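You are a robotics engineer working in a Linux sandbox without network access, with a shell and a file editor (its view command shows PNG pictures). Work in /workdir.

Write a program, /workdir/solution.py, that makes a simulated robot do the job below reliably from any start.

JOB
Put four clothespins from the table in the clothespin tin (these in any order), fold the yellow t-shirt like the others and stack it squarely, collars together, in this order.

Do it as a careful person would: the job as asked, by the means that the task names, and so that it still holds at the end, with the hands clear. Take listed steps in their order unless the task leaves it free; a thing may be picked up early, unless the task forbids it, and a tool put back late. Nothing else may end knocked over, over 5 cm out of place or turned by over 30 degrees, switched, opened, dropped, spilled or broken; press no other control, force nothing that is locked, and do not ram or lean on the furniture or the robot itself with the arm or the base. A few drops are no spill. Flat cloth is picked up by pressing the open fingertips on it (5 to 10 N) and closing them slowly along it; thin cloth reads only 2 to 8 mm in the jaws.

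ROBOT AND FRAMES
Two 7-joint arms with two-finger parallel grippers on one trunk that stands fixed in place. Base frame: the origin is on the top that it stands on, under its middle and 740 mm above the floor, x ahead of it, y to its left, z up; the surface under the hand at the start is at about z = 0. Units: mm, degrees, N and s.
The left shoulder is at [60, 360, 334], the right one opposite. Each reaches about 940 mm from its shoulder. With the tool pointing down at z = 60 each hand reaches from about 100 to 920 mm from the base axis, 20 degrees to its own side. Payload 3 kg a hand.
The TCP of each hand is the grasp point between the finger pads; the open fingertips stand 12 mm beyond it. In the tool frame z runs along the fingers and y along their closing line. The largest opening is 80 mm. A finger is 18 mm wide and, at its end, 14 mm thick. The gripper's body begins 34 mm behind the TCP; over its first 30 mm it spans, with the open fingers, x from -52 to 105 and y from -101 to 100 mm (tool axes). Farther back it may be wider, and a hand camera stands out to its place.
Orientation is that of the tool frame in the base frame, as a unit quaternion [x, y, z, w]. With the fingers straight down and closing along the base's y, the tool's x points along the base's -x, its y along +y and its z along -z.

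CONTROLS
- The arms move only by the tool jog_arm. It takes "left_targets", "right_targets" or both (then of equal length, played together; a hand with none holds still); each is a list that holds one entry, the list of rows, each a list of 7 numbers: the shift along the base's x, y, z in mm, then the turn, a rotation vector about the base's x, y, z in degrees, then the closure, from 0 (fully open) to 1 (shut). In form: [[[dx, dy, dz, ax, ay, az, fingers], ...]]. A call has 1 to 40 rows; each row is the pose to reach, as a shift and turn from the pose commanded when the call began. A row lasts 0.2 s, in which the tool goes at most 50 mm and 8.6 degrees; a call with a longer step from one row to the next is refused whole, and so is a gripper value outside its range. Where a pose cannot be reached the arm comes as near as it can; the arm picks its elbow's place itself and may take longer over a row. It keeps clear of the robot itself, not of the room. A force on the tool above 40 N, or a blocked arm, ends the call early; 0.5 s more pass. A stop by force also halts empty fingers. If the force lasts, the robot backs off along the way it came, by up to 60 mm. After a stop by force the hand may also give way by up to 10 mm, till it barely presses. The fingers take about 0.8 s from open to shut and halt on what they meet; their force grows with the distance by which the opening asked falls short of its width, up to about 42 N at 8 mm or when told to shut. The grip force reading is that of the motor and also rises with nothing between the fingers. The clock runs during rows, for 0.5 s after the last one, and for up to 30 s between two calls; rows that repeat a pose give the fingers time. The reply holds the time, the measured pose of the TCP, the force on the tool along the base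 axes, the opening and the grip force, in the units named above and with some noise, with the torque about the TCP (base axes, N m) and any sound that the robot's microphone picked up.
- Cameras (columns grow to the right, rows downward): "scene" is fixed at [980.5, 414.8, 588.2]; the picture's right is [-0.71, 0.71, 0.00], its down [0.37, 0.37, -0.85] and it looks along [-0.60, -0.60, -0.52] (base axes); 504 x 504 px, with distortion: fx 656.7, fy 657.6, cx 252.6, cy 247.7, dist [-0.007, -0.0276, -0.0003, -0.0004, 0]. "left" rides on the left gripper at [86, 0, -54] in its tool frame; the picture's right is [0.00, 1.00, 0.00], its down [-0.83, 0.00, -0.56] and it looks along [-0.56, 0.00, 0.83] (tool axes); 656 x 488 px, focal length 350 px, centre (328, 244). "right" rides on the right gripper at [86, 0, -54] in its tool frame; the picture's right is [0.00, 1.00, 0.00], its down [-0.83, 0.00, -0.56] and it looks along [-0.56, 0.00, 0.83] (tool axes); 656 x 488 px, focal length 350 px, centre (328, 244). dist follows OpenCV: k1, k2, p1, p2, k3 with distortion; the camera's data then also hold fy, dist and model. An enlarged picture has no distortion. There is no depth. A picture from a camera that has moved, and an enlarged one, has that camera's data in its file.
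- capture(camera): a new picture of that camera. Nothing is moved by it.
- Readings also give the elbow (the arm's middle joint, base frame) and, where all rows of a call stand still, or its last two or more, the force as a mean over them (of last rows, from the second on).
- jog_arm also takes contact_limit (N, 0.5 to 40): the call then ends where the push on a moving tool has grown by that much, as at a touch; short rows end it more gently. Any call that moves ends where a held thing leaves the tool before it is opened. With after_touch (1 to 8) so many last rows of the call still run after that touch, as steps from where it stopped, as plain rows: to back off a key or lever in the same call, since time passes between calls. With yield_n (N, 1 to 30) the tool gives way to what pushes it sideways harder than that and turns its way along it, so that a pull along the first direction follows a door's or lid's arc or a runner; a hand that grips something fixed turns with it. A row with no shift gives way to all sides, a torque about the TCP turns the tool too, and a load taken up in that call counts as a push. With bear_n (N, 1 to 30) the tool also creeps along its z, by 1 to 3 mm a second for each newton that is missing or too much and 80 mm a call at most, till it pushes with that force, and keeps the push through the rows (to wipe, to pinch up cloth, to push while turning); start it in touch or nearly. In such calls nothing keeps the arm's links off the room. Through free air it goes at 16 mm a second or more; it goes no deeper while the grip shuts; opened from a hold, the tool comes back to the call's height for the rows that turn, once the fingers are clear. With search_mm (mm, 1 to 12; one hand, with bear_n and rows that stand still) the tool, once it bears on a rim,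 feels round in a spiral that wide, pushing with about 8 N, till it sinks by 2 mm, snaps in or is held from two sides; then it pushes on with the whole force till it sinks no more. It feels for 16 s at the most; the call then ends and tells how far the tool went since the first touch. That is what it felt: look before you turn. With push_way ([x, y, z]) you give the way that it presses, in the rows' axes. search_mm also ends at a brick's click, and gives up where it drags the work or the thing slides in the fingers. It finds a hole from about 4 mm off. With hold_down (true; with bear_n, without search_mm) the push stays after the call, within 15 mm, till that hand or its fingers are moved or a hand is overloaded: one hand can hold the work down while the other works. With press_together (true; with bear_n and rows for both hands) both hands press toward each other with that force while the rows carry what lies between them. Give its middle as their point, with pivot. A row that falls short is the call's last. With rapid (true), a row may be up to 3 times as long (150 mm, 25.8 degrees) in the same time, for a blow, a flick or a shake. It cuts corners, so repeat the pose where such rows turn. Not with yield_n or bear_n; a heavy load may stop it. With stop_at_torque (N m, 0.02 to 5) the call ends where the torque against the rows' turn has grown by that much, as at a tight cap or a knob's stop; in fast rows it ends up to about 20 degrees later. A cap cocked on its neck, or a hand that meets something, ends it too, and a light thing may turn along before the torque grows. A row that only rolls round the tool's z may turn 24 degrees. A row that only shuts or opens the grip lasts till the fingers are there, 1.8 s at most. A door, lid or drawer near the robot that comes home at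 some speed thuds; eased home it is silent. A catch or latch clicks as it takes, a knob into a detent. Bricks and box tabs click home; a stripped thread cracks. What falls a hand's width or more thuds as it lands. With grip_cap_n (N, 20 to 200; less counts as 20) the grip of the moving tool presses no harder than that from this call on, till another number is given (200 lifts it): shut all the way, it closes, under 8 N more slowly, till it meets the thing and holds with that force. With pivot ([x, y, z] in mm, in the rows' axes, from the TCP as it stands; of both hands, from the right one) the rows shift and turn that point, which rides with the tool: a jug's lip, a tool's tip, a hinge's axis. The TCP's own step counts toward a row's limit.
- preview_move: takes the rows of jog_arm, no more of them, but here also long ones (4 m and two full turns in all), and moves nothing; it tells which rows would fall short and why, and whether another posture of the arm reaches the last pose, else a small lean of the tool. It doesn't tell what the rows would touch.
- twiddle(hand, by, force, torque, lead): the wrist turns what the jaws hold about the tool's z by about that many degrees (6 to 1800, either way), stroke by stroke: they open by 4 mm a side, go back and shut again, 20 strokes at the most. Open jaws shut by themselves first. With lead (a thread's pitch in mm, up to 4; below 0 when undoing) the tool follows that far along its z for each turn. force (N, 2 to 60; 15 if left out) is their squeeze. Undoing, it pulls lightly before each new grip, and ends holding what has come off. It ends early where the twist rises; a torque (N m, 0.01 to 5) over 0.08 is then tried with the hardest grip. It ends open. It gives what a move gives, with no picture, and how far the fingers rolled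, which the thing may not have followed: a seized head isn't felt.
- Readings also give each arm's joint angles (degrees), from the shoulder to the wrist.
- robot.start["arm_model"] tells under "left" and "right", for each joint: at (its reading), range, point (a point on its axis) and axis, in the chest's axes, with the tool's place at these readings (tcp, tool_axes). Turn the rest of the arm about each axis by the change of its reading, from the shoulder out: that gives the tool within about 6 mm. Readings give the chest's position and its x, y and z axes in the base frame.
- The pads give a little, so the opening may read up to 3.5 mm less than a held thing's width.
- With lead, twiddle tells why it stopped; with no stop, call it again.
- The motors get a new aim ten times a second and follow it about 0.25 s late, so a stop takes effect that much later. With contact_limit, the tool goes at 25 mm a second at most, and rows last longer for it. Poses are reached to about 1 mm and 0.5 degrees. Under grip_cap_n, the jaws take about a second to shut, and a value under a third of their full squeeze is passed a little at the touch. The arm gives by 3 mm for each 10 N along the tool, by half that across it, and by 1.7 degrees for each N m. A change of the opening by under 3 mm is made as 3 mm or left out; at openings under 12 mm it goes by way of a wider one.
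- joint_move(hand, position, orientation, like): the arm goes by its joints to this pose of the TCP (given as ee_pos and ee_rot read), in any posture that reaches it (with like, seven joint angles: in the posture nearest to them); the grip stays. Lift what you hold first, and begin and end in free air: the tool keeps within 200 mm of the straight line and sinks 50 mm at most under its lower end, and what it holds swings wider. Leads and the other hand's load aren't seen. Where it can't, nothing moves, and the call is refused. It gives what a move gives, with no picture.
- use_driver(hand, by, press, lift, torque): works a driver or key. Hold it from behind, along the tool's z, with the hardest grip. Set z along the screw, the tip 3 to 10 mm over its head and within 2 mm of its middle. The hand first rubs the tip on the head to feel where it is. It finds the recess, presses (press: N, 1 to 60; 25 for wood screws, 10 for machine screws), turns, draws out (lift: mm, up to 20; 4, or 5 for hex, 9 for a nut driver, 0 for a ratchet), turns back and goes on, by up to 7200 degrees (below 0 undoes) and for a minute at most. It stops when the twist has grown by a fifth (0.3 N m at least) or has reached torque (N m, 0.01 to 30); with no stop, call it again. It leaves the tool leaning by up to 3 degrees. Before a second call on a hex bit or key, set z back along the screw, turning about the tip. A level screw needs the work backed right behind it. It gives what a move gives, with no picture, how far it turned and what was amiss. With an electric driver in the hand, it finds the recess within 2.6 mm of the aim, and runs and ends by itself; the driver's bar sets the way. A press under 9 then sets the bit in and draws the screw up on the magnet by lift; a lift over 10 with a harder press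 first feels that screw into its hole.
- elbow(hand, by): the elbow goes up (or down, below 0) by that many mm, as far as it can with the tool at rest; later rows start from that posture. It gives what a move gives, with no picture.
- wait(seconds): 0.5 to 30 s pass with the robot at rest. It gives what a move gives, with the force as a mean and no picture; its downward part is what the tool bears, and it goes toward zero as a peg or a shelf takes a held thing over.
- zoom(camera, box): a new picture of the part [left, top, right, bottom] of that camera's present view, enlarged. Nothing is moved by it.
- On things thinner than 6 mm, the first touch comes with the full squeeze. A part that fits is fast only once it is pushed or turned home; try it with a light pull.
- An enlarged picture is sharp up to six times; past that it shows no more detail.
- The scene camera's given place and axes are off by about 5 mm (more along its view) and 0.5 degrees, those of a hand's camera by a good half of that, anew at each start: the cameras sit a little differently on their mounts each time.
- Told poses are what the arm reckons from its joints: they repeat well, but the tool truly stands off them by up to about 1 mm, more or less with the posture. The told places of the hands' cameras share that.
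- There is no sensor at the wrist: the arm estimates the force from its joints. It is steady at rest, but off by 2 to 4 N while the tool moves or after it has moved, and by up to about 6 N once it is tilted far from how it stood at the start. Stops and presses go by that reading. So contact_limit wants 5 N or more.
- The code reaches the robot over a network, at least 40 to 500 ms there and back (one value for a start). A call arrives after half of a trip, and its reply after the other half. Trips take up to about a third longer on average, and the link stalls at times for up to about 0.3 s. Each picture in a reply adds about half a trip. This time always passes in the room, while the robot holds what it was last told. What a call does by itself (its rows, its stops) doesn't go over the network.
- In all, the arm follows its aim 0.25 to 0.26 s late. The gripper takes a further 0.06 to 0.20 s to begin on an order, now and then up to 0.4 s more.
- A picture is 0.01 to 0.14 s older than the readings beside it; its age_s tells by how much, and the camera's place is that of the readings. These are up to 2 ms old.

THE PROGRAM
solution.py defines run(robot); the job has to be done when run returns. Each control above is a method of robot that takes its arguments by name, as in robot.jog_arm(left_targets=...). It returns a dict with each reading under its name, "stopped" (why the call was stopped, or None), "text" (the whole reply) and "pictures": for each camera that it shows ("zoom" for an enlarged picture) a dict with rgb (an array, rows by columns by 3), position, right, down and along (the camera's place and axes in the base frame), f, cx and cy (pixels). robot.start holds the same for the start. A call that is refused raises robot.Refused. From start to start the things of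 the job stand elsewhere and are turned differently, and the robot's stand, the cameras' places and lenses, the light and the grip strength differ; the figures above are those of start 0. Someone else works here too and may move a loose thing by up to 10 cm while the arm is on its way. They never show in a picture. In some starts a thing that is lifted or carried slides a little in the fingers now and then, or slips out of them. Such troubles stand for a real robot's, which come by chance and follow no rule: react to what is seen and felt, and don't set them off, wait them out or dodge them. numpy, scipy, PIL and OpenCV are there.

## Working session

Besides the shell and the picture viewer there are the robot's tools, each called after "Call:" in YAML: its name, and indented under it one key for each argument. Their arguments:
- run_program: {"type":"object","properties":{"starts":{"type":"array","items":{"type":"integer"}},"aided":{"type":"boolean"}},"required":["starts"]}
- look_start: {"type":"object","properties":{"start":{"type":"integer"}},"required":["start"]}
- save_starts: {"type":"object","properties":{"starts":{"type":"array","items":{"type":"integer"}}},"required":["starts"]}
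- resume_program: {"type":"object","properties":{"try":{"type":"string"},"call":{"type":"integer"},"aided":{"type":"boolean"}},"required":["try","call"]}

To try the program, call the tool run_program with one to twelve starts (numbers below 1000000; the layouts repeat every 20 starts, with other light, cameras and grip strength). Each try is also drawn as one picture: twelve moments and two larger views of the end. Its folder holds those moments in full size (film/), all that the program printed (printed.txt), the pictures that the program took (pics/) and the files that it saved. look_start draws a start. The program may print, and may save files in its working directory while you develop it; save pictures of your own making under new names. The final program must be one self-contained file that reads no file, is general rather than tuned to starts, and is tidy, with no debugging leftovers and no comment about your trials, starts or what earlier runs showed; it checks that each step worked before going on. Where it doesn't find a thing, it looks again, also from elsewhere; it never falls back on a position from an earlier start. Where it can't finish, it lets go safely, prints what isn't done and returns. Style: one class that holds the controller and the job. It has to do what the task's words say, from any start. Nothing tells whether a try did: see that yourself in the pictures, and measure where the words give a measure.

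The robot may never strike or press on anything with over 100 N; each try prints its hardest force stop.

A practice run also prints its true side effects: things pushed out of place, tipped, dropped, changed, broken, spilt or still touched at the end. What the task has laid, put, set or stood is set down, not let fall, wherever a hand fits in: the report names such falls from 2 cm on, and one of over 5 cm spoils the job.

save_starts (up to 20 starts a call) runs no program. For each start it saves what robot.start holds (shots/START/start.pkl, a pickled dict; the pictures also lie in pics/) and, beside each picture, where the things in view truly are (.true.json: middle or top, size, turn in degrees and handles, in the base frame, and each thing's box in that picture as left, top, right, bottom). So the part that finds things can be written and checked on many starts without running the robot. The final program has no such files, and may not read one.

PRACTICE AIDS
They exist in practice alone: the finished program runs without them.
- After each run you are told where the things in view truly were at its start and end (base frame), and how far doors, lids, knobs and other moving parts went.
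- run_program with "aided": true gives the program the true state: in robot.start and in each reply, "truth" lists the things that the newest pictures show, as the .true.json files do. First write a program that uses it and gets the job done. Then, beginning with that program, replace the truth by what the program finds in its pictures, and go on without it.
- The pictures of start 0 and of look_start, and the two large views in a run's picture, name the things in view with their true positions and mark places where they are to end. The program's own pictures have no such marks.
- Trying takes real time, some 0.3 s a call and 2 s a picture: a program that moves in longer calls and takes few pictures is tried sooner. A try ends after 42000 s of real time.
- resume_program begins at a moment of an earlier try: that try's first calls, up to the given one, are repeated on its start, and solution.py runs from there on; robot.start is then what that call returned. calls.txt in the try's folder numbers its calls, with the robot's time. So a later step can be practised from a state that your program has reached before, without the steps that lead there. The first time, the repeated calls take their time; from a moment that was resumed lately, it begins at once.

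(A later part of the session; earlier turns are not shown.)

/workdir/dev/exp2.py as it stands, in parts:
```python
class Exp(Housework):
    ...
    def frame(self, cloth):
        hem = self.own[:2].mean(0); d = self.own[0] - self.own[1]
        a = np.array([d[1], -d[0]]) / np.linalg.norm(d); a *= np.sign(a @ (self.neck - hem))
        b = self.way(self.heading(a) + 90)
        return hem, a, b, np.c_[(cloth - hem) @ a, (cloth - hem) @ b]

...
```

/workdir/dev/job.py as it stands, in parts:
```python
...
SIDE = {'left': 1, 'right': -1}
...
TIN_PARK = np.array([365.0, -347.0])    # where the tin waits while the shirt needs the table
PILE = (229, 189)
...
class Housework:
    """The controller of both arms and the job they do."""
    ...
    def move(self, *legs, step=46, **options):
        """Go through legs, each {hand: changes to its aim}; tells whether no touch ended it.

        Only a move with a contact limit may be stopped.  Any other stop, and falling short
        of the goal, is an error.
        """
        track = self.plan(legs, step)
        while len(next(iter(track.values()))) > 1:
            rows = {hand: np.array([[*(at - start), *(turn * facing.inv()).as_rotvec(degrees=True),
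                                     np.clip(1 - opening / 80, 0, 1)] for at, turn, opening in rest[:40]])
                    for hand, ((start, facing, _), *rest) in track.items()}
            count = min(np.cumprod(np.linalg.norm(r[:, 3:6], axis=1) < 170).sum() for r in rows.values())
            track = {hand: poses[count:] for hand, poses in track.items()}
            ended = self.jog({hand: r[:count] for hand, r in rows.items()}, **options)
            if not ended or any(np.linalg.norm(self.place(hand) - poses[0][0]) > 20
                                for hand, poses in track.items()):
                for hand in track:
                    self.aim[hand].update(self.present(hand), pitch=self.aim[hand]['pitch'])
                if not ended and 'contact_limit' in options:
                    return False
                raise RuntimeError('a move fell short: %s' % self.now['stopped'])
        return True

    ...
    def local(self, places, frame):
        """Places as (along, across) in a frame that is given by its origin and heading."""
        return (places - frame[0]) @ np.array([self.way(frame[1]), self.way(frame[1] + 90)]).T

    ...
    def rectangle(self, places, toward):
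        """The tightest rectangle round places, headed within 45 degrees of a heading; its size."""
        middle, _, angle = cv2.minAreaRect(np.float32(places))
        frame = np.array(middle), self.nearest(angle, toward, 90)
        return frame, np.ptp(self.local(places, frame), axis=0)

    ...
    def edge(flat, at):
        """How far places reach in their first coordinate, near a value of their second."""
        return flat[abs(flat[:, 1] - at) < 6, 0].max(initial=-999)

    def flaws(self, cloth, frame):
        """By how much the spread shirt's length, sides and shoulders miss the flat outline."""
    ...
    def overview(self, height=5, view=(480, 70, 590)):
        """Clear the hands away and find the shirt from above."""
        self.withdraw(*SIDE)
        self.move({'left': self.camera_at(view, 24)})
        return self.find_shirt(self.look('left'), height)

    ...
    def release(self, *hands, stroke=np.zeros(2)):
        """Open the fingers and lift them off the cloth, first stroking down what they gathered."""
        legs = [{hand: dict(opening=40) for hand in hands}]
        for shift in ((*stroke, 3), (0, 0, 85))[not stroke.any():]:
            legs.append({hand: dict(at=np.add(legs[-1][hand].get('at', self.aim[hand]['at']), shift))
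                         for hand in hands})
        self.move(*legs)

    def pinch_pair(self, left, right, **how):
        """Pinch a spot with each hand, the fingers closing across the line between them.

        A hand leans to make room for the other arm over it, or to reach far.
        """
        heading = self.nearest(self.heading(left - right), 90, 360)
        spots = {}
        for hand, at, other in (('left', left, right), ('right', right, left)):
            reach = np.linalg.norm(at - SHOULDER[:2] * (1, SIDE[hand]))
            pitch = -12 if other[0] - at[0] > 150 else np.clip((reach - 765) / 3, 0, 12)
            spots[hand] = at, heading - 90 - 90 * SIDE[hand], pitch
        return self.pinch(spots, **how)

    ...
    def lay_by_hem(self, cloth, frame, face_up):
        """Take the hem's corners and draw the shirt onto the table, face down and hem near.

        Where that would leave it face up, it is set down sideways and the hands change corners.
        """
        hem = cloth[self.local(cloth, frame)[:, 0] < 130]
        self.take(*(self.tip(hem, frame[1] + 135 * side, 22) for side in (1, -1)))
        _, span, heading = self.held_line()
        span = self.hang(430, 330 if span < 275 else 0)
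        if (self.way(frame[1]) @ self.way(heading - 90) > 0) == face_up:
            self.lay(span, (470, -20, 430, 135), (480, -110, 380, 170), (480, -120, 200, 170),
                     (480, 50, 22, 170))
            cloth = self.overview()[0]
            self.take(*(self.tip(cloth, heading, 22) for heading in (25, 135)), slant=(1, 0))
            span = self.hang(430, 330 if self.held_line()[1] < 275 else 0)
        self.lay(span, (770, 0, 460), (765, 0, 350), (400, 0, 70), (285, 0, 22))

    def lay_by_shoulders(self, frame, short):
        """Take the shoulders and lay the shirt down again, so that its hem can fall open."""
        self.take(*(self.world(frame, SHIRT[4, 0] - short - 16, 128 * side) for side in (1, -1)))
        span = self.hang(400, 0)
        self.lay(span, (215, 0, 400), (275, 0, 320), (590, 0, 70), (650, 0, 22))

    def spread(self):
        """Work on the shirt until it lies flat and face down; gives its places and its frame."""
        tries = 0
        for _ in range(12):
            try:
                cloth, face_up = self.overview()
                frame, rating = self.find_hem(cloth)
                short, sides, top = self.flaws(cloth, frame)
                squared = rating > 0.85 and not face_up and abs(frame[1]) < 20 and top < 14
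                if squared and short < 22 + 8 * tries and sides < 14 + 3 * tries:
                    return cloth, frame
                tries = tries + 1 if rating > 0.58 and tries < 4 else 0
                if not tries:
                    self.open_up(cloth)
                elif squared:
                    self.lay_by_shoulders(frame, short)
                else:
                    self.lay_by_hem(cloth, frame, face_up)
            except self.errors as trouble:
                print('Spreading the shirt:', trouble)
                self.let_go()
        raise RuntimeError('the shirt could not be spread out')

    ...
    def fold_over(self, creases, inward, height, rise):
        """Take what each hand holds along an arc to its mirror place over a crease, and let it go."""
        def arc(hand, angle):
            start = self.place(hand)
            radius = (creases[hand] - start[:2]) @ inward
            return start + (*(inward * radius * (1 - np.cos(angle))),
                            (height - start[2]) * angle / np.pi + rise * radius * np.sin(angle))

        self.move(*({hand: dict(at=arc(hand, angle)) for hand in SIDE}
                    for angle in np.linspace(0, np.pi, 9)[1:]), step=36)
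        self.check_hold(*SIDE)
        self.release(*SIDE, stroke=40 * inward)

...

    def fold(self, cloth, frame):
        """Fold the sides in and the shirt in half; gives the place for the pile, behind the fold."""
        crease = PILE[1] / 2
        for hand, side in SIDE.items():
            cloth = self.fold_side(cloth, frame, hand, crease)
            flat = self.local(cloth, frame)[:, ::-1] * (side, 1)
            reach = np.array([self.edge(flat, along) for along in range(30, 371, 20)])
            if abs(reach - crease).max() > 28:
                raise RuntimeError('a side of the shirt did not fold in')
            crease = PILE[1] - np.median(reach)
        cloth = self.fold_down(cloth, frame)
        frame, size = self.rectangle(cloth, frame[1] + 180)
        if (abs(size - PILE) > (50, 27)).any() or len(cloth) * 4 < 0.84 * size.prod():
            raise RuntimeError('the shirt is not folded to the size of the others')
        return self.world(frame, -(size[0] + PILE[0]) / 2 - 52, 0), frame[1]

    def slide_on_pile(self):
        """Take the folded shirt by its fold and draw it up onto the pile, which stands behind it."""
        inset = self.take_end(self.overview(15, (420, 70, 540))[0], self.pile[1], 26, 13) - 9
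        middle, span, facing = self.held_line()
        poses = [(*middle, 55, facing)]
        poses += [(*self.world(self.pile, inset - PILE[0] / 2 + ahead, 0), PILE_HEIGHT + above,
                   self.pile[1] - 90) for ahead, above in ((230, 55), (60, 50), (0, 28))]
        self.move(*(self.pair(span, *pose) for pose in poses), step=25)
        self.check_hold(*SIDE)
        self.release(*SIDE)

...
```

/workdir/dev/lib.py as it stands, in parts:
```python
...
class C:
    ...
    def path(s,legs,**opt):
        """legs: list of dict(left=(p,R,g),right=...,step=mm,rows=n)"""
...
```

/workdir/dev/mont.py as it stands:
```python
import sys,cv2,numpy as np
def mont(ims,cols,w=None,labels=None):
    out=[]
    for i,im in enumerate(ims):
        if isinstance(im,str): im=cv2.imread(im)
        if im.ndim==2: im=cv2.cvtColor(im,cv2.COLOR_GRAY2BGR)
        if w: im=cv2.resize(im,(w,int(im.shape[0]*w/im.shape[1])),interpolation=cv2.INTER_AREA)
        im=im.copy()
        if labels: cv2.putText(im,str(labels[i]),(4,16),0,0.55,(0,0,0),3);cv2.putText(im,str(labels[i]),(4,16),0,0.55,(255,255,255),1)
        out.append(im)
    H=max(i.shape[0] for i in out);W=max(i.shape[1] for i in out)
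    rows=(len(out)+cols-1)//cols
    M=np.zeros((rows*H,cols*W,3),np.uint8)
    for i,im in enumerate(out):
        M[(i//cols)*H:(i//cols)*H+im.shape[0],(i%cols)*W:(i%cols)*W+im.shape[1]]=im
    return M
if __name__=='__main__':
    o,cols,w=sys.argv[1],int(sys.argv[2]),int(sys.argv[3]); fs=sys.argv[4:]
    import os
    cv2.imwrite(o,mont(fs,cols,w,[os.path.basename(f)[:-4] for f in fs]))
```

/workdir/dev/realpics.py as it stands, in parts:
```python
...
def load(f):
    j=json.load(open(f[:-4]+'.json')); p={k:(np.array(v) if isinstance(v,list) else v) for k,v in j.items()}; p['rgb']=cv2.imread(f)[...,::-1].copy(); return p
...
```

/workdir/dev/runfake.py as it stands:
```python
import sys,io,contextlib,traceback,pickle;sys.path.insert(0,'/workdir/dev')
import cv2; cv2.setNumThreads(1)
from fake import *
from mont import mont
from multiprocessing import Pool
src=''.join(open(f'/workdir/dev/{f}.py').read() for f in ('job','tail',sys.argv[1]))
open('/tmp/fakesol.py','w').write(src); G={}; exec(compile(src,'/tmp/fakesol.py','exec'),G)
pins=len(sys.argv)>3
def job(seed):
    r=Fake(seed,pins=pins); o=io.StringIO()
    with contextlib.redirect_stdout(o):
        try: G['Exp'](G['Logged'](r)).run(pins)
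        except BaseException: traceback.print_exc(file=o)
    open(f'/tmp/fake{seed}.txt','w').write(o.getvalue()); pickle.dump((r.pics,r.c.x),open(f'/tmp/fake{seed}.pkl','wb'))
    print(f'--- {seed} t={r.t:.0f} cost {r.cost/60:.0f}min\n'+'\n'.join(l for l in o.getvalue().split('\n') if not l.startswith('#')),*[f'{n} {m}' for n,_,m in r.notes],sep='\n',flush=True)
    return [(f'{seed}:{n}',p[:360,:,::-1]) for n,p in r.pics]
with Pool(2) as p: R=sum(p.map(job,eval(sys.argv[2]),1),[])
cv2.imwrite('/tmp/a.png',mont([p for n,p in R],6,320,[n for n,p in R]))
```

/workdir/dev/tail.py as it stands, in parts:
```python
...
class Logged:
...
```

```bash
cd /workdir; grep -n "self.lay(" runs/008_start3/solution.py; sed -n 85,112p runs/008_start3/printed.txt | cut -c1-230; python3 - <<'E'
import pickle
s=pickle.load(open('/workdir/shots/0/start.pkl','rb'))
print([ (j['range']) for j in s['arm_model']['left']['joints']] if 'joints' in s['arm_model']['left'] else s['arm_model']['left'])
E
```

```text
590:                self.lay(330, 1, span + 30)
595:                self.lay(370, 1, min(490, np.linalg.norm(third - keep) + 50))
677:            self.lay(430, -1, 320 if span < 280 else 0)
683:        self.lay(405, -1 if up else 1, 0)
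#80 pinch jog_arm real28 t=183.9 12r  L[439. 124.  19.] w36.8 F[ 0. -0. -0.] j[ 25.  24.   5. 145. -11.  11. -14.] R[ 688. -227.   20.] w33.5 F[-1. -2. -0.] j[   4.   44.    9.  103.  -11.   34. -106.]  
#81 pinch jog_arm real244 t=191.8 6r {'bear_n': 7} L[440. 124.  15.] w3.4 F[-0. -1.  7.] j[ 25.  26.   5. 144. -12.  10. -14.] R[ 690. -227.   14.] w4.3 F[-2. -2.  8.] j[   3.   45.    9.  103.  -11.   32. -107.]  
#82 lay jog_arm real99 t=194.9 10r  L[449. 226. 367.] w2.9 F[-0. -3.  0.] j[ 15. -25.   4. 139.   1.  66. -72.] R[ 448. -205.  364.] w4.3 F[-1. -2. -1.] j[  6. -25.  14. 138.   7.  66. -74.]  
#83 lay jog_arm real86 t=196.8 1r {'contact_limit': 5} L[450. 250. 369.] w3.1 F[-1. -4. -1.] j[ 14. -27.   2. 140.   1.  66. -75.] R[ 451. -231.  370.] w4.3 F[-1.  1. -2.] j[  5. -26.  12. 139.   6.  67. -77.]  
#84 lay jog_arm real110 t=201.9 21r  L[690. 251.  22.] w2.9 F[-0. -4. -0.] j[  9.  43.   0. 104.  -0.  33. -80.] R[ 690. -230.   23.] w4.2 F[-1.  3. -2.] j[  2.  44.  10. 103. -12.  34. -70.]  
#85 lay jog_arm real51 t=204.8 3r  L[691. 251. 107.] w40.0 F[-0. -1. -0.] j[  9.  33.   1. 107.  -1.  40. -80.] R[ 689. -231.  106.] w40.2 F[-0. -1.  0.] j[  0.  34.  12. 106. -10.  40. -72.]  
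#86 overview jog_arm real20 t=208.9 12r  L[537.  71. 506.] w40.0 F[-1. -3. -0.] j[ 26.  18.   0.  68.  12. 116.  30.] R[ 390. -390.  290.] w40.2 F[ 0. -2.  0.] j[-10. -37.   5. 160.   4.  57. -68.]  
#87 overview capture real5 own [[381, -147, 2], [418, 167, 7], [725, 212, 14], [684, -253, 11]] neck [633.0, -20.0, 7.0] open 0.74 {'centre': [601.0, -12.0, 5.0], 'corners': [[735.0, 212.0, 5.0], [409.0, 165.0, 13.0], [381.0, -147
== laid: area 108k ink 0 x 376.0..732.0 y -224.0..214.0
#88 pinch jog_arm real93 t=215.3 15r  L[428. 142.  20.] w37.1 F[-0. -1. -0.] j[ 28.  23.   2. 148.  -4.   9. -63.] R[ 399. -133.   20.] w37.2 F[-2. -2. -0.] j[ 18.  22.  10. 151. -27.   8. -30.]  
#89 pinch jog_arm real174 t=223.2 6r {'bear_n': 7} L[429. 142.  15.] w4.1 F[-0. -2.  7.] j[ 28.  24.   2. 148.  -4.   8. -63.] R[ 399. -132.   14.] w3.5 F[-0. -3.  6.] j[ 20.  23.   8. 150. -28.   8. -29.]  
#90 lay jog_arm real74 t=226.3 10r  L[449. 148. 428.] w3.6 F[-1. -1. -1.] j[ 24. -21.   4. 126.   2.  75. -63.] R[ 450. -129.  428.] w3.1 F[-1. -2. -2.] j[  4. -21.  23. 125.   9.  75. -66.]  
#91 lay jog_arm real39 t=228.3 1r {'contact_limit': 5} L[450. 167. 429.] w3.6 F[-0. -4. -2.] j[ 23. -23.   3. 128.   1.  75. -65.] R[ 450. -146.  430.] w2.9 F[-2.  2. -2.] j[  4. -23.  21. 126.   8.  75. -68.] stopped in row 1 (ri
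#92 lay jog_arm real114 t=234.2 24r  L[264. 160.  22.] w3.8 F[-1. -2.  0.] j[ 45.  14.  -2. 172.  -4.  -7. -42.] R[ 265. -140.   21.] w3.1 F[ 0. -1. -0.] j[ 46.  16.  -8. 168. -34.  -4. -18.]  
#93 lay jog_arm real22 t=236.5 3r  L[264. 159. 107.] w39.8 F[ 0. -2. -1.] j[ 39. -11.   7. 173.   4.  23. -48.] R[ 265. -140.  107.] w40.0 F[ 0. -2. -1.] j[ 24. -11.  29. 173.  17.  19. -54.]  
#94 overview jog_arm real8 t=240.1 12r  L[538.  70. 506.] w39.8 F[ 0. -2. -1.] j[ 26.  18.   1.  67.  12. 117.  30.] R[ 390. -390.  290.] w40.0 F[-1. -2. -2.] j[-31. -41.  26. 159.  19.  60. -81.]  
#95 overview capture real2 own [[261, -140, 2], [257, 174, 9], [584, 232, 12], [603, -185, 10]] neck [657.0, 30.0, 2.0] open 0.92 {'centre': [465.0, 26.0, 5.0], 'corners': [[603.0, -185.0, 10.0], [584.0, 232.0, 12.0], [246.0, 175.
== hem lay: area 141k ink 0 x 230.0..668.0 y -188.0..236.0
#96 run zoom real2 
#97 pinch jog_arm real29 t=245.7 14r  L[602. 156.  19.] w33.7 F[ 0. -2. -0.] j[ 16.  37.   4. 118.  -6.  25. -63.] R[ 612. -112.   20.] w37.1 F[ 1. -1. -1.] j[ -8.  46.  31. 110. -40.  35. -42.]  
#98 pinch jog_arm real221 t=253.3 6r {'bear_n': 7} L[603. 156.  15.] w3.5 F[-2. -2.  7.] j[ 16.  37.   4. 118.  -6.  25. -63.] R[ 613. -112.   15.] w3.8 F[ 0. -2.  8.] j[ -7.  46.  31. 110. -41.  35. -42.]  
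#99 lay jog_arm real99 t=256.2 10r  L[449. 145. 401.] w3.4 F[ 1. -1. -2.] j[ 17. -21.  11. 130.   4.  70. -64.] R[ 448. -124.  402.] w3.6 F[-1. -1. -1.] j[-22. -28.  46. 127.  20.  74. -76.]  
#100 lay jog_arm real190 t=262.4 21r  L[690. 144.  22.] w3.4 F[-0. -2. -0.] j[ 11.  47.   8.  97. -10.  36. -65.] R[ 692. -124.   23.] w3.6 F[-2. -1. -2.] j[-10.  56.  36.  93. -42.  46. -46.]  
#101 lay jog_arm real25 t=265.1 3r  L[690. 144. 106.] w40.5 F[-1. -1. -0.] j[ 10.  37.  10. 100.  -9.  44. -66.] R[ 690. -125.  105.] w39.8 F[ 1. -1. -1.] j[-15.  48.  41.  96. -38.  51. -48.]  
#102 overview jog_arm real10 t=269.2 12r  L[537.  70. 505.] w40.5 F[-0. -0.  0.] j[ 21.  18.   7.  67.  10. 116.  31.] R[ 390. -389.  290.] w39.8 F[ 2. -1. -1.] j[-42. -45.  36. 159.  28.  63. -88.]  
#103 raise_elbows elbow real7 t=270.9 {'hand': 'right', 'by': 200} R[ 390. -390.  290.] w39.8 F[ 0. -2. -1.] j[-22. -39.  17. 160.  13.  58. -75.]  right hand out of reach, approached as far as the arm can: row 1
#104 overview capture real3 own [[332, -139, 2], [335, 175, 8], [611, 229, 12], [641, -200, 2]] neck [749.0, 17.0, -1.0] open 0.92 {'centre': [554.0, 17.0, 5.0], 'corners': [[685.0, -180.0, 4.0], [683.0, 182.0, 10.0], [328.0, 171.
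== shoulder lay: area 137k ink 0 x 320.0..734.0 y -204.0..230.0
{'at': [10.78, -11.39, 11.45, 134.73, 2.76, 56.5, 20.51], 'range': [[-164.0, 164.0], [-99.0, 99.0], [-164.0, 164.0], [6.0, 174.0], [-164.0, 164.0], [-33.0, 179.0], [-209.0, 119.0]], 'point': [[60.0, 360.0, 0.0], [60.0, 360.0, 0.0], [-1.3, 371.7, 309.8], [73.5, 340.8, 325.8], [414.6, 209.0, 182.3], [414.6, 209.0, 182.3], [496.9, 178.1, 75.3]], 'axis': [[0.0, 0.0, -1.0], [0.187, 0.9824, 0.0], [0.194, -0.0369, -0.9803], [0.3745, 0.9264, 0.0392], [-0.7807, 0.2922, 0.5525], [0.3499, 0.9368, -0.0009], [0.0009, 0.0007, 1.0]], 'slides': [False, False, False, False, False, False, False], 'tcp': [496.8, 178.0, -24.7], 'tool_axes': [[-1.0, -0.0005, 0.0009], [-0.0005, 1.0, -0.0007], [-0.0009, -0.0007, -1.0]]}
```

```bash
cd /workdir; python3 - <<'E'
s=open('/workdir/dev/job.py').read()
i=s.index("        legs = [{hand: dict(opening=40) for hand in hands}]"); j=s.index("    def pinch_pair")
s=s[:i]+'''        self.move({hand: dict(opening=34) for hand in hands},
                  *({hand: dict(at=np.add(self.aim[hand]['at'], shift)) for hand in hands}
                    for shift in ((*stroke, 8), (0, 0, 85))))

'''+s[j:]
s=s.replace("stroke=40 * inward","stroke=35 * inward")
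s=s.replace("(400, 0, 70), (285, 0, 22))","(420, 0, 70), (305, 0, 22))").replace("(590, 0, 70), (650, 0, 22))","(585, 0, 70), (645, 0, 22))")
s=s.replace("""                if squared and short < 22 + 8 * tries and sides < 14 + 3 * tries:
""","""                in_place = abs(frame[0] - (280, 0)).max() < 45
                if squared and in_place and short < 22 + 8 * tries and sides < 14 + 3 * tries:
""")
open('/workdir/dev/job.py','w').write(s)
E
cat > dev/exp9.py <<'E'


class OutOfTime(BaseException):
    pass


class Exp(Housework):
    LIMIT = 800

    def jog(self, rows, **options):
        if self.now['clock'] > self.LIMIT: raise OutOfTime
        return super().jog(rows, **options)

    def find_hem(self, cloth):
        fr, sc = super().find_hem(cloth); print('HEM', fr, round(float(sc), 2), np.round(self.flaws(cloth, fr)), 'area', len(cloth) * 4); return fr, sc

    def find_shirt(self, *a):
        cloth, up = super().find_shirt(*a); fr, size = self.rectangle(cloth, 180)
        print('SHIRT up', up, 'rect', fr[0], round(float(fr[1])), size, round(len(cloth) * 4 / size.prod(), 2)); return cloth, up

    def look_at_pile(self):
        super().look_at_pile(); print('PILE', self.pile[0], round(float(self.pile[1])))

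    def fold_side(self, cloth, frame, hand, crease):
        cloth = super().fold_side(cloth, frame, hand, crease); flat = self.local(cloth, frame)[:, ::-1] * (SIDE[hand], 1)
        print('REACH', round(crease), np.array([self.edge(flat, along) for along in range(30, 371, 20)])); return cloth

    def check_stack(self):
        try: super().check_stack()
        finally: print('STACK', self.pile_under_shirt)

    def run(self, pins=True):
        try:
            if not pins:
                self.tin = TIN_PARK, 0; self.fill_tin = lambda: None; self.slide_tin = lambda *a: None
            super().run(); print('END', self.now['clock'])
        except OutOfTime:
            print('OUT OF TIME')
        except Exception:
            import traceback; traceback.print_exc(file=sys.stdout)


def run(robot):
    Exp(Logged(robot)).run()
E
export OMP_NUM_THREADS=1; rm -f /tmp/a.png; time timeout 570 python3 dev/runfake.py exp9 "[0,1]" pins 2>&1 | cut -c1-200
```

```text
--- 1 t=800 cost 168min
PILE [512. 476.] 157
SHIRT up True rect [486. 164.] 213 [208. 218.] 0.75
HEM (array([551., 242.]), np.float64(-90.0)) -0.06 [ 252.  172. 1167.] area 34008
SHIRT up False rect [547. 131.] 162 [228. 187.] 0.76
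SHIRT up True rect [554.  -3.] 180 [192. 378.] 0.75
SHIRT up False rect [553.   2.] 176 [310. 468.] 0.62
SHIRT up True rect [470. -11.] 181 [310. 444.] 0.72
HEM (array([320.,   1.]), np.float64(-2.0)) 1.08 [115.   8.  30.] area 98816
SHIRT up False rect [506. -44.] 176 [405. 252.] 0.76
SHIRT up True rect [458.   6.] 178 [379. 457.] 0.71
HEM (array([272.,   4.]), np.float64(-2.0)) 1.08 [47.  8. 17.] area 122832
SHIRT up True rect [492. -27.] 167 [414. 230.] 0.77
SHIRT up True rect [464.   3.] 177 [379. 446.] 0.72
HEM (array([279.,  -6.]), np.float64(-2.0)) 1.04 [53.  7.  5.] area 121324
SHIRT up True rect [491. -30.] 173 [413. 241.] 0.75
SHIRT up True rect [452. -25.] 167 [378. 464.] 0.69
HEM (array([269.,  12.]), np.float64(-12.0)) 1.07 [54.  9. 10.] area 121024
SHIRT up True rect [475. -13.] 165 [430. 247.] 0.68
SHIRT up True rect [472.  18.] 180 [399. 450.] 0.69
HEM (array([283.,  -1.]), np.float64(1.0)) 0.97 [38.  7.  7.] area 124424
SHIRT up True rect [522.   6.] 195 [257. 361.] 0.69
SHIRT up True rect [541. -13.] 174 [234. 360.] 0.73
SHIRT up False rect [569.   4.] 180 [254. 472.] 0.68
SHIRT up True rect [486. -11.] 176 [333. 406.] 0.76
HEM (array([325.,  -5.]), np.float64(0.0)) 0.96 [93. 10. 19.] area 102172
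SHIRT up False rect [482. -32.] 175 [411. 250.] 0.74
SHIRT up True rect [462.  22.] 177 [369. 435.] 0.72
HEM (array([278.,   3.]), np.float64(0.0)) 1.08 [60.  6. 19.] area 116160
SHIRT up True rect [481. -19.] 175 [428. 231.] 0.69
SHIRT up True rect [450.  16.] 190 [391. 430.] 0.73
HEM (array([257., -11.]), np.float64(10.0)) 1.07 [37.  3. 12.] area 121828
SHIRT up True rect [489. -19.] 173 [424. 262.] 0.74
SHIRT up True rect [464.  13.] 176 [372. 435.] 0.71
HEM (array([282.,   0.]), np.float64(0.0)) 1.12 [58.  5. 21.] area 115580
SHIRT up True rect [461. -36.] 172 [398. 239.] 0.76
SHIRT up True rect [461.   2.] 177 [373. 424.] 0.73
HEM (array([277.,  -2.]), np.float64(0.0)) 1.05 [61.  9. 10.] area 114936
SHIRT up False rect [585.  12.] 168 [198. 376.] 0.77
SHIRT up True rect [562. -17.] 167 [234. 368.] 0.77
SHIRT up False rect [548.  -6.] 180 [280. 492.] 0.62
SHIRT up True rect [493.  -9.] 181 [322. 436.] 0.73
HEM (array([333.,  -9.]), np.float64(0.0)) 1.04 [96.  8. 17.] area 102764
SHIRT up False rect [496. -36.] 164 [416. 237.] 0.74
Folding the shirt: the shirt could not be spread out
OUT OF TIME

16 tin right [ 403. -232.   52.]
17 tin right [ 403. -232.   52.]
95 gap 20 [347. -86. 380.] [ 613. -134.  380.]
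114 gap 24 [344. -86. 380.] [ 616. -134.  380.]
133 gap 26 [342. -86. 380.] [ 618. -134.  380.]
148 slack right -0 [ 254. -132.   85.] {'j6': 11, 'j7': -27, 'd': 215}
152 gap 24 [344. -86. 380.] [ 616. -134.  380.]
158 gap 24 [610.  50.  85.] [362. 109.  85.]
160 gap 27 [607.  60.  85.] [361.  89.  85.]
199 gap 17 [349. -87. 380.] [ 611. -133.  380.]
205 gap 30 [614.   8.  85.] [351.  82.  85.]
218 gap 24 [344. -86. 380.] [ 616. -134.  380.]
256 gap 24 [344. -86. 380.] [ 616. -134.  380.]
303 gap 24 [344. -86. 380.] [ 616. -134.  380.]
--- 0 t=802 cost 182min
PILE [486. 477.] 157
SHIRT up True rect [488. 147.] 224 [207. 191.] 0.77
HEM (array([605., 171.]), np.float64(-138.0)) -0.15 [ 263.  164. 1162.] area 30640
SHIRT up True rect [555.  26.] 167 [188. 365.] 0.78
SHIRT up False rect [557. -10.] 193 [217. 373.] 0.76
SHIRT up False rect [540.  -4.] 179 [305. 478.] 0.64
SHIRT up True rect [468.   3.] 178 [314. 469.] 0.7
HEM (array([318.,  -5.]), np.float64(0.0)) 1.13 [113.   4.  23.] area 103324
SHIRT up False rect [483. -28.] 164 [412. 252.] 0.73
SHIRT up False rect [471.  23.] 164 [437. 430.] 0.69
HEM (array([259.,  -1.]), np.float64(0.0)) 0.88 [11. 14.  5.] area 130100
SHIRT up False rect [462. -74.] 176 [422. 289.] 0.78
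REACH 94 [79. 79. 79. 77. 77. 75. 75. 73. 71. 71. 69. 69. 67. 65. 65. 61. 59. 59.]
Folding the shirt: a side of the shirt did not fold in
SHIRT up False rect [463. -65.] 176 [398. 271.] 0.78
PILE [486. 477.] 157
SHIRT up False rect [462. -75.] 176 [424. 291.] 0.77
HEM (array([ 654., -100.]), np.float64(153.0)) 0.51 [  9.  74. 258.] area 95344
SHIRT up False rect [588.  67.] 198 [208. 300.] 0.75
SHIRT up False rect [577. -31.] 195 [228. 347.] 0.79
SHIRT up False rect [572.  25.] 175 [178. 341.] 0.77
SHIRT up False rect [589. -20.] 196 [260. 375.] 0.71
SHIRT up False rect [566.   8.] 176 [276. 461.] 0.66
SHIRT up False rect [475.  15.] 183 [332. 428.] 0.7
HEM (array([312.,   9.]), np.float64(2.0)) 0.81 [91. 31. 20.] area 99744
SHIRT up False rect [489.  -7.] 180 [418. 430.] 0.72
HEM (array([278.,   4.]), np.float64(0.0)) 1.0 [ 8. 15.  3.] area 128552
SHIRT up False rect [485. -65.] 177 [420. 300.] 0.77
REACH 94 [76. 76. 76. 80. 82. 82. 82. 82. 80. 80. 80. 78. 76. 76. 74. 74. 72. 72.]
SHIRT up False rect [488. -29.] 180 [416. 242.] 0.83
REACH 112 [146. 152. 152. 154. 154. 154. 154. 152. 144. 136. 128. 120. 118. 108. 102.  94.  86.  76.]
Folding the shirt: a side of the shirt did not fold in
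SHIRT up False rect [487. -24.] 180 [390. 228.] 0.83
PILE [486. 477.] 157
SHIRT up False rect [488. -30.] 180 [416. 244.] 0.83
HEM (array([284., -74.]), np.float64(4.0)) 0.32 [  21.   81. 1383.] area 84520
SHIRT up False rect [582.  78.] 180 [256. 228.] 0.56
SHIRT up False rect [566. -24.] 185 [199. 347.] 0.8
SHIRT up False rect [566.  13.] 195 [177. 375.] 0.72
SHIRT up False rect [584.  -7.] 183 [254. 468.] 0.63
SHIRT up False rect [499.   2.] 184 [331. 383.] 0.74
HEM (array([342.,   8.]), np.float64(2.0)) 0.85 [113.  32.  22.] area 94248
SHIRT up False rect [468. -40.] 180 [400. 380.] 0.8
HEM (array([268.,  -8.]), np.float64(-6.0)) 0.9 [24. 24. 14.] area 120892
SHIRT up False rect [482.  -7.] 182 [420. 390.] 0.78
HEM (array([281.,  19.]), np.float64(-6.0)) 1.05 [ 9.  9. 19.] area 127860
SHIRT up False rect [488. -21.] 180 [416. 422.] 0.74
HEM (array([284.,  -3.]), np.float64(-2.0)) 0.99 [15. 10. 15.] area 129396
SHIRT up False rect [482.   4.] 180 [416. 420.] 0.74
HEM (array([275.,   4.]), np.float64(0.0)) 1.04 [13. 11. 20.] area 128732
SHIRT up False rect [549.  31.] 180 [254. 322.] 0.78
SHIRT up False rect [536. -35.] 175 [265. 323.] 0.78
SHIRT up False rect [557.  22.] 180 [178. 340.] 0.73
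SHIRT up False rect [601. -13.] 185 [223. 471.] 0.71
SHIRT up False rect [504.   3.] 187 [279. 397.] 0.83
HEM (array([ 514., -159.]), np.float64(84.0)) 0.56 [ 63.  47. 199.] area 92172
SHIRT up False rect [571.  30.] 176 [239. 329.] 0.78
SHIRT up False rect [551. -19.] 175 [223. 356.] 0.83
SHIRT up False rect [559.  29.] 201 [229. 343.] 0.73
SHIRT up False rect [539. -29.] 167 [202. 336.] 0.79
SHIRT up False rect [587.  11.] 177 [256. 466.] 0.67
OUT OF TIME

6 tin right [ 413. -167.   52.]
7 tin right [ 413. -167.   52.]
94 gap 24 [344. -86. 380.] [ 616. -134.  380.]
112 gap 29 [555. -13.  72.] [281.  45.  72.]
182 gap 23 [301. -91. 111.] [588. -33. 111.]
183 gap 30 [316. -51. 124.] [579. -62. 124.]
real	7m10.745s
user	12m35.060s
sys	0m0.956s
```

```bash
cd /workdir; rm -f /tmp/a.png; python3 - <<'E'
import sys,pickle,cv2;sys.path.insert(0,'dev')
from mont import mont
p,_=pickle.load(open('/tmp/fake1.pkl','rb'))
p=[(n,q[:340,100:560,::-1]) for n,q in p if n>70][:18]
cv2.imwrite('/tmp/a.png',mont([q for n,q in p],6,320,[str(n) for n,q in p]))
E
grep -n "" /tmp/fake1.txt | sed -n 92,135p | cut -c1-220
```

```text
92:#86 lay jog_arm real5 t=168.8 20r  L[620. 202.  22.] w2.5 F[0 0 0] j[0 0 0 0 0 0 0] R[ 620. -202.   22.] w2.5 F[0 0 0] j[0 0 0 0 0 0 0]  
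93:#87 release jog_arm real1 t=170.8 4r  L[620. 202. 107.] w34.0 F[0 0 0] j[0 0 0 0 0 0 0] R[ 620. -202.  107.] w34.0 F[0 0 0] j[0 0 0 0 0 0 0]  
94:#88 withdraw jog_arm real0 t=172.9 7r  L[480. 380. 270.] w34.0 F[0 0 0] j[0 0 0 0 0 0 0] R[ 480. -380.  270.] w34.0 F[0 0 0] j[0 0 0 0 0 0 0]  
95:#89 overview jog_arm real0 t=175.4 9r  L[537.  70. 506.] w34.0 F[0 0 0] j[0 0 0 0 0 0 0]  
96:#90 overview capture real0 own [[332, 155, 4], [317, -133, 10], [584, -231, 1], [594, 213, 14]] neck [544.0, -14.0, 23.0] open 0 {}
97:SHIRT up True rect [470. -11.] 181 [310. 444.] 0.72
98:HEM (array([320.,   1.]), np.float64(-2.0)) 1.08 [115.   8.  30.] area 98816
99:#91 pinch jog_arm real0 t=180.1 18r  L[348. 135.  20.] w36.0 F[0 0 0] j[0 0 0 0 0 0 0] R[ 339. -124.   20.] w36.0 F[0 0 0] j[0 0 0 0 0 0 0]  
100:#92 pinch jog_arm real1 t=182.9 6r {'bear_n': 7} L[349. 136.  14.] w2.5 F[0 0 0] j[0 0 0 0 0 0 0] R[ 339. -124.   16.] w2.5 F[0 0 0] j[0 0 0 0 0 0 0]  
101:#93 hang jog_arm real3 t=185.6 10r  L[450. 130. 430.] w2.5 F[0 0 0] j[0 0 0 0 0 0 0] R[ 450. -130.  430.] w2.5 F[0 0 0] j[0 0 0 0 0 0 0]  
102:#94 hang jog_arm real1 t=186.9 1r {'contact_limit': 5} L[450. 143. 430.] w2.5 F[0 0 0] j[0 0 0 0 0 0 0] R[ 450. -143.  430.] w2.5 F[0 0 0] j[0 0 0 0 0 0 0] touch 
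103:#95 lay jog_arm real4 t=191.8 21r  L[347.  74.  22.] w2.5 F[0 0 0] j[0 0 0 0 0 0 0] R[613.  26.  22.] w2.5 F[0 0 0] j[0 0 0 0 0 0 0]  
104:#96 release jog_arm real1 t=193.8 4r  L[347.  74. 107.] w34.0 F[0 0 0] j[0 0 0 0 0 0 0] R[613.  26. 107.] w34.0 F[0 0 0] j[0 0 0 0 0 0 0]  
105:#97 withdraw jog_arm real0 t=197.3 14r  L[480. 380. 270.] w34.0 F[0 0 0] j[0 0 0 0 0 0 0] R[ 480. -380.  270.] w34.0 F[0 0 0] j[0 0 0 0 0 0 0]  
106:#98 overview jog_arm real0 t=199.8 9r  L[537.  70. 506.] w34.0 F[0 0 0] j[0 0 0 0 0 0 0]  
107:#99 overview capture real0 own [[343, 46, 19], [615, 17, 16], [702, -140, 12], [303, -86, 1]] neck [477.0, -104.0, 4.0] open 0 {}
108:SHIRT up False rect [506. -44.] 176 [405. 252.] 0.76
109:#100 pinch jog_arm real0 t=205.1 21r  L[613. 308. 238.] w35.75 F[0 0 0] j[0 0 0 0 0 0 0] R[ 445. -261.  209.] w35.75 F[0 0 0] j[0 0 0 0 0 0 0]  
110:#101 pinch jog_arm real0 t=208.4 13r  L[624.  36.  20.] w36.0 F[0 0 0] j[0 0 0 0 0 0 0] R[356.  62.  20.] w36.0 F[0 0 0] j[0 0 0 0 0 0 0]  
111:#102 pinch jog_arm real1 t=211.2 6r {'bear_n': 7} L[624.  36.  18.] w2.5 F[0 0 0] j[0 0 0 0 0 0 0] R[356.  63.  17.] w2.5 F[0 0 0] j[0 0 0 0 0 0 0]  
112:#103 hang jog_arm real3 t=214.7 14r  L[450. 135. 430.] w2.5 F[0 0 0] j[0 0 0 0 0 0 0] R[ 450. -135.  430.] w2.5 F[0 0 0] j[0 0 0 0 0 0 0]  
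113:#104 hang jog_arm real1 t=216.0 1r {'contact_limit': 5} L[450. 148. 430.] w2.5 F[0 0 0] j[0 0 0 0 0 0 0] R[ 450. -148.  430.] w2.5 F[0 0 0] j[0 0 0 0 0 0 0] touch 
114:#105 lay jog_arm real4 t=221.3 23r  L[305. 140.  22.] w2.5 F[0 0 0] j[0 0 0 0 0 0 0] R[ 305. -140.   22.] w2.5 F[0 0 0] j[0 0 0 0 0 0 0]  
115:#106 release jog_arm real1 t=223.3 4r  L[305. 140. 107.] w34.0 F[0 0 0] j[0 0 0 0 0 0 0] R[ 305. -140.  107.] w34.0 F[0 0 0] j[0 0 0 0 0 0 0]  
116:#107 withdraw jog_arm real0 t=225.6 8r  L[480. 380. 270.] w34.0 F[0 0 0] j[0 0 0 0 0 0 0] R[ 480. -380.  270.] w34.0 F[0 0 0] j[0 0 0 0 0 0 0]  
117:#108 overview jog_arm real0 t=228.1 9r  L[537.  70. 506.] w34.0 F[0 0 0] j[0 0 0 0 0 0 0]  
118:#109 overview capture real0 own [[307, -134, 28], [325, 120, 12], [529, 231, 16], [562, -225, 12]] neck [619.0, 7.0, 15.0] open 0 {}
119:SHIRT up True rect [458.   6.] 178 [379. 457.] 0.71
120:HEM (array([272.,   4.]), np.float64(-2.0)) 1.08 [47.  8. 17.] area 122832
121:#110 pinch jog_arm real0 t=232.8 18r  L[306. 131.  20.] w36.0 F[0 0 0] j[0 0 0 0 0 0 0] R[ 299. -132.   20.] w36.0 F[0 0 0] j[0 0 0 0 0 0 0]  
122:#111 pinch jog_arm real1 t=235.6 6r {'bear_n': 7} L[306. 131.  18.] w2.5 F[0 0 0] j[0 0 0 0 0 0 0] R[ 299. -132.   16.] w2.5 F[0 0 0] j[0 0 0 0 0 0 0]  
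123:#112 hang jog_arm real2 t=238.3 10r  L[450. 132. 430.] w2.5 F[0 0 0] j[0 0 0 0 0 0 0] R[ 450. -132.  430.] w2.5 F[0 0 0] j[0 0 0 0 0 0 0]  
124:#113 hang jog_arm real1 t=239.6 1r {'contact_limit': 5} L[450. 146. 430.] w2.5 F[0 0 0] j[0 0 0 0 0 0 0] R[ 450. -146.  430.] w2.5 F[0 0 0] j[0 0 0 0 0 0 0] touch 
125:#114 lay jog_arm real4 t=244.5 21r  L[344.  74.  22.] w2.5 F[0 0 0] j[0 0 0 0 0 0 0] R[616.  26.  22.] w2.5 F[0 0 0] j[0 0 0 0 0 0 0]  
126:#115 release jog_arm real1 t=246.5 4r  L[344.  74. 107.] w34.0 F[0 0 0] j[0 0 0 0 0 0 0] R[616.  26. 107.] w34.0 F[0 0 0] j[0 0 0 0 0 0 0]  
127:#116 withdraw jog_arm real0 t=250.0 14r  L[480. 380. 270.] w34.0 F[0 0 0] j[0 0 0 0 0 0 0] R[ 480. -380.  270.] w34.0 F[0 0 0] j[0 0 0 0 0 0 0]  
128:#117 overview jog_arm real0 t=252.5 9r  L[537.  70. 506.] w34.0 F[0 0 0] j[0 0 0 0 0 0 0]  
129:#118 overview capture real0 own [[632, 59, 20], [370, 102, 1], [271, -52, 1], [660, -151, 2]] neck [483.0, -95.0, 3.0] open 0 {}
130:SHIRT up True rect [492. -27.] 167 [414. 230.] 0.77
131:#119 pinch jog_arm real0 t=257.8 21r  L[610. 325. 238.] w35.75 F[0 0 0] j[0 0 0 0 0 0 0] R[ 445. -257.  209.] w35.75 F[0 0 0] j[0 0 0 0 0 0 0]  
132:#120 pinch jog_arm real0 t=261.1 13r  L[620.  41.  20.] w36.0 F[0 0 0] j[0 0 0 0 0 0 0] R[361.  82.  20.] w36.0 F[0 0 0] j[0 0 0 0 0 0 0]  
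133:#121 pinch jog_arm real1 t=263.9 6r {'bear_n': 7} L[621.  41.  18.] w2.5 F[0 0 0] j[0 0 0 0 0 0 0] R[361.  82.  17.] w2.5 F[0 0 0] j[0 0 0 0 0 0 0]  
134:#122 hang jog_arm real4 t=267.8 16r  L[450. 131. 430.] w2.5 F[0 0 0] j[0 0 0 0 0 0 0] R[ 450. -131.  430.] w2.5 F[0 0 0] j[0 0 0 0 0 0 0]  
135:#123 hang jog_arm real1 t=269.1 1r {'contact_limit': 5} L[450. 146. 430.] w2.5 F[0 0 0] j[0 0 0 0 0 0 0] R[ 450. -146.  430.] w2.5 F[0 0 0] j[0 0 0 0 0 0 0] touch 
```

View /tmp/a.png

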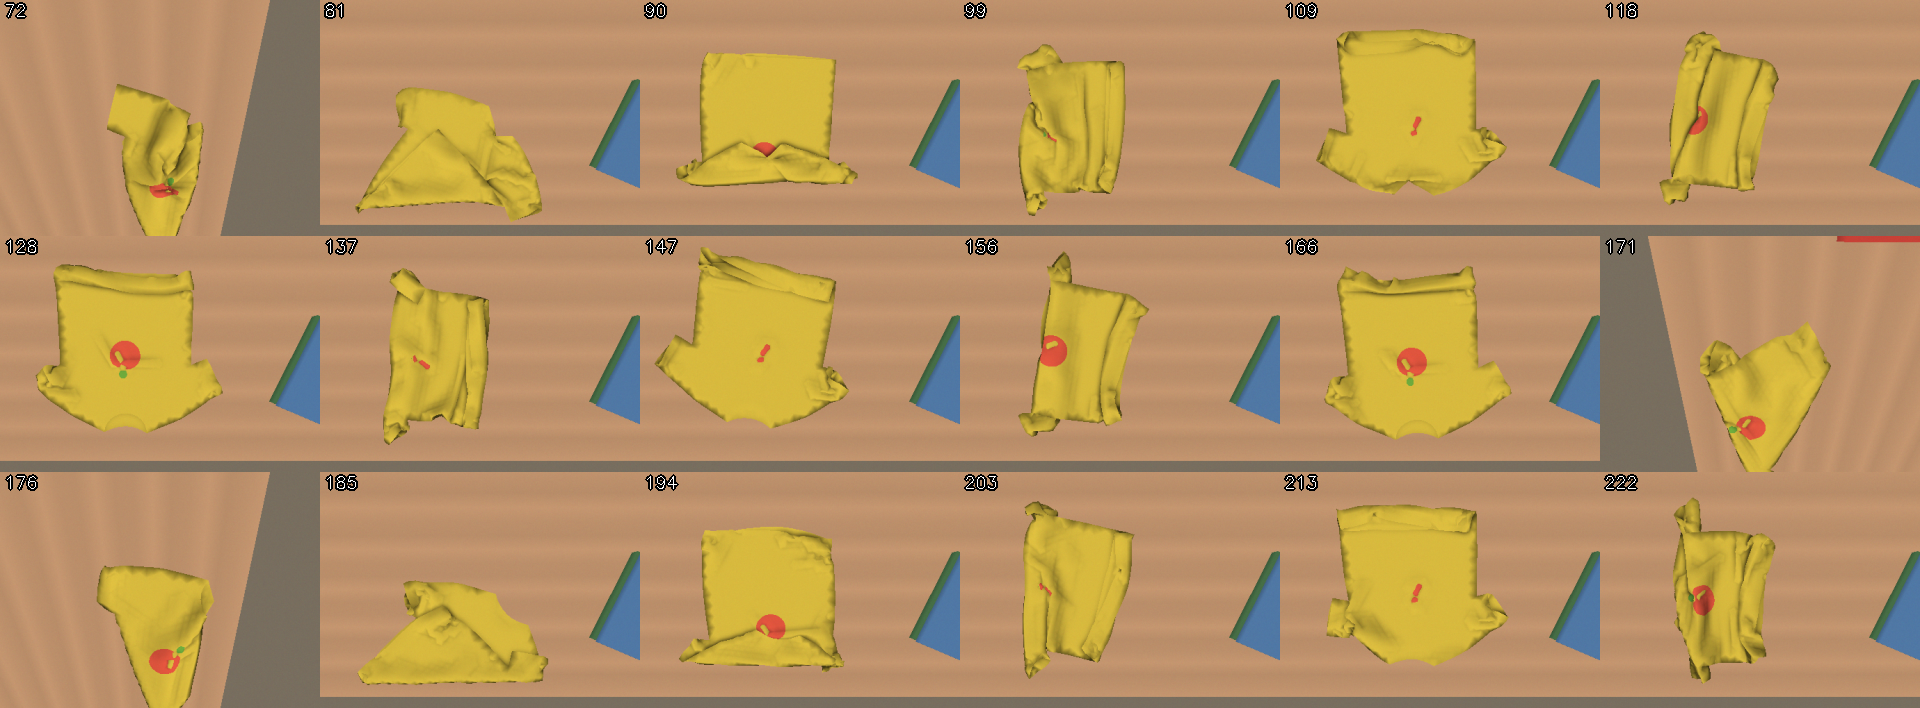

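```bash
cd /workdir; cat dev/exp9.py > dev/exp10.py; cat >> dev/exp10.py <<'E'


Exp9 = Exp
import inspect, textwrap


class Exp(Exp9):
    def spread(self):
        r = self.robot.r
        U = r.c.UV; r.c.x[:, :2] = self.local(U[:, 1::-1], (0, r.rs.uniform(-5, 5))) + (276, 0); r.c.x[:, 2] = 4.5 - U[:, 2] * 1.6; r.awake = 0.5
        self.count = getattr(self, 'count', 0) + 1
        cloth = self.overview()[0]; return cloth, self.find_hem(cloth)[0]

    exec(textwrap.dedent(inspect.getsource(Housework.fold) if 0 else open('/workdir/dev/job.py').read().split('    def fold(self')[1].split('    def slide_on')[0].join(['    def fold(self', ''])).replace('raise RuntimeError', 'print').replace('crease = PILE[1] - np.median(reach)', 'pass'))

    def check_stack(self):
        try: super().check_stack()
        except RuntimeError as e:
            print(e)
            if self.count == 1 and self.robot.r.seed % 2: raise
E
export OMP_NUM_THREADS=1; rm -f /tmp/a.png; time timeout 570 python3 dev/runfake.py exp10 "[2,3]" 2>&1 | cut -c1-200
```

```text
--- 2 t=148 cost 22min
PILE [524. 510.] 171
SHIRT up False rect [487. -17.] 175 [424. 476.] 0.7
HEM (array([277.,  -2.]), np.float64(-4.0)) 1.11 [4. 2. 5.] area 140548
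SHIRT up False rect [478. -99.] 175 [420. 312.] 0.76
REACH 94 [74. 74. 73. 74. 74. 74. 73. 72. 73. 73. 72. 72. 73. 72. 71. 71. 71. 70.]
SHIRT up False rect [483. -20.] 175 [420. 158.] 0.96
REACH 94 [73. 75. 75. 76. 77. 78. 78. 79. 79. 81. 81. 81. 84. 82. 83. 83. 82. 81.]
SHIRT up True rect [291.  -3.] 173 [255. 209.] 0.86
PILE [525. 510.] 171
PILE [583. -41.] 173
SHIRT up True rect [300.  -2.] 180 [240. 208.] 0.88
SHIRT up True rect [582. -40.] 176 [253. 243.] 0.83
STACK (array([-1.,  1.]), np.float64(-2.8762893676757812))
the shirt does not lie squarely on the pile
SHIRT up True rect [582. -40.] 176 [253. 243.] 0.83
PILE [583. -41.] 173
SHIRT up True rect [551. 222.] 194 [250. 248.] 0.82
PILE [553. 222.] 191
SHIRT up True rect [526. 500.] 176 [250. 249.] 0.82
PILE [527. 498.] 173
END 147.6

10 gap 21 [583. -32. 111.] [302.  40. 111.]
--- 3 t=314 cost 47min
PILE [531. 568.] 204
SHIRT up False rect [488.   3.] 181 [423. 478.] 0.69
HEM (array([273.,   3.]), np.float64(0.0)) 1.13 [-1.  4.  5.] area 140452
SHIRT up False rect [487. -77.] 182 [420. 320.] 0.76
REACH 94 [75. 75. 75. 75. 75. 77. 77. 77. 77. 79. 79. 79. 79. 81. 81. 81. 81. 83.]
SHIRT up False rect [481.   5.] 179 [423. 163.] 0.95
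REACH 94 [69. 71. 75. 75. 77. 77. 79. 79. 79. 79. 79. 79. 77. 77. 77. 77. 77. 77.]
SHIRT up True rect [291.  -1.] 180 [250. 222.] 0.87
the shirt is not folded to the size of the others
PILE [531. 567.] 204
PILE [579.  -2.] 180
SHIRT up True rect [299.  -1.] 180 [238. 222.] 0.9
SHIRT up True rect [574.  -3.] 179 [247. 240.] 0.85
STACK (array([-5., -1.]), np.float64(0.8814010620117188))
the shirt does not lie squarely on the pile
Folding the shirt: the shirt does not lie squarely on the pile
SHIRT up True rect [573.  -5.] 180 [262. 250.] 0.84
SHIRT up True rect [333.   6.] 178 [177. 231.] 0.72
PILE [579.  -2.] 180
PILE [584. 238.] 180
PILE [528. 566.] 204
SHIRT up False rect [486.  12.] 183 [422. 477.] 0.7
HEM (array([273.,  -2.]), np.float64(4.0)) 1.12 [-1.  3.  4.] area 140528
SHIRT up False rect [491. -65.] 185 [423. 323.] 0.75
REACH 94 [73. 73. 74. 75. 77. 77. 78. 79. 80. 80. 81. 81. 83. 83. 83. 84. 86. 85.]
SHIRT up False rect [482.  32.] 183 [421. 197.] 0.86
REACH 94 [76. 78. 77. 76. 78. 77. 77. 78. 77. 77. 78. 78. 79. 80. 78. 79. 79. 80.]
SHIRT up True rect [293.  21.] 180 [246. 230.] 0.84
the shirt is not folded to the size of the others
PILE [528. 566.] 204
PILE [579.  21.] 180
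SHIRT up True rect [299.  21.] 180 [238. 230.] 0.85
SHIRT up True rect [579.  24.] 176 [245. 219.] 0.91
STACK (array([-0.,  3.]), np.float64(3.6522293090820312))
the shirt does not lie squarely on the pile
SHIRT up True rect [579.  23.] 177 [244. 220.] 0.9
PILE [579.  21.] 180
SHIRT up True rect [583. 240.] 176 [244. 217.] 0.91
PILE [583. 238.] 180
SHIRT up True rect [528. 566.] 200 [242. 219.] 0.9
PILE [529. 564.] 204
END 314.0

10 gap 29 [581. -10. 111.] [295.  50. 111.]
83 gap 27 [297. -33.  72.] [577.  47.  72.]
84 gap 26 [315. -11. 125.] [570.  -8. 125.]
real	1m0.803s
user	1m24.792s
sys	0m0.283s
```

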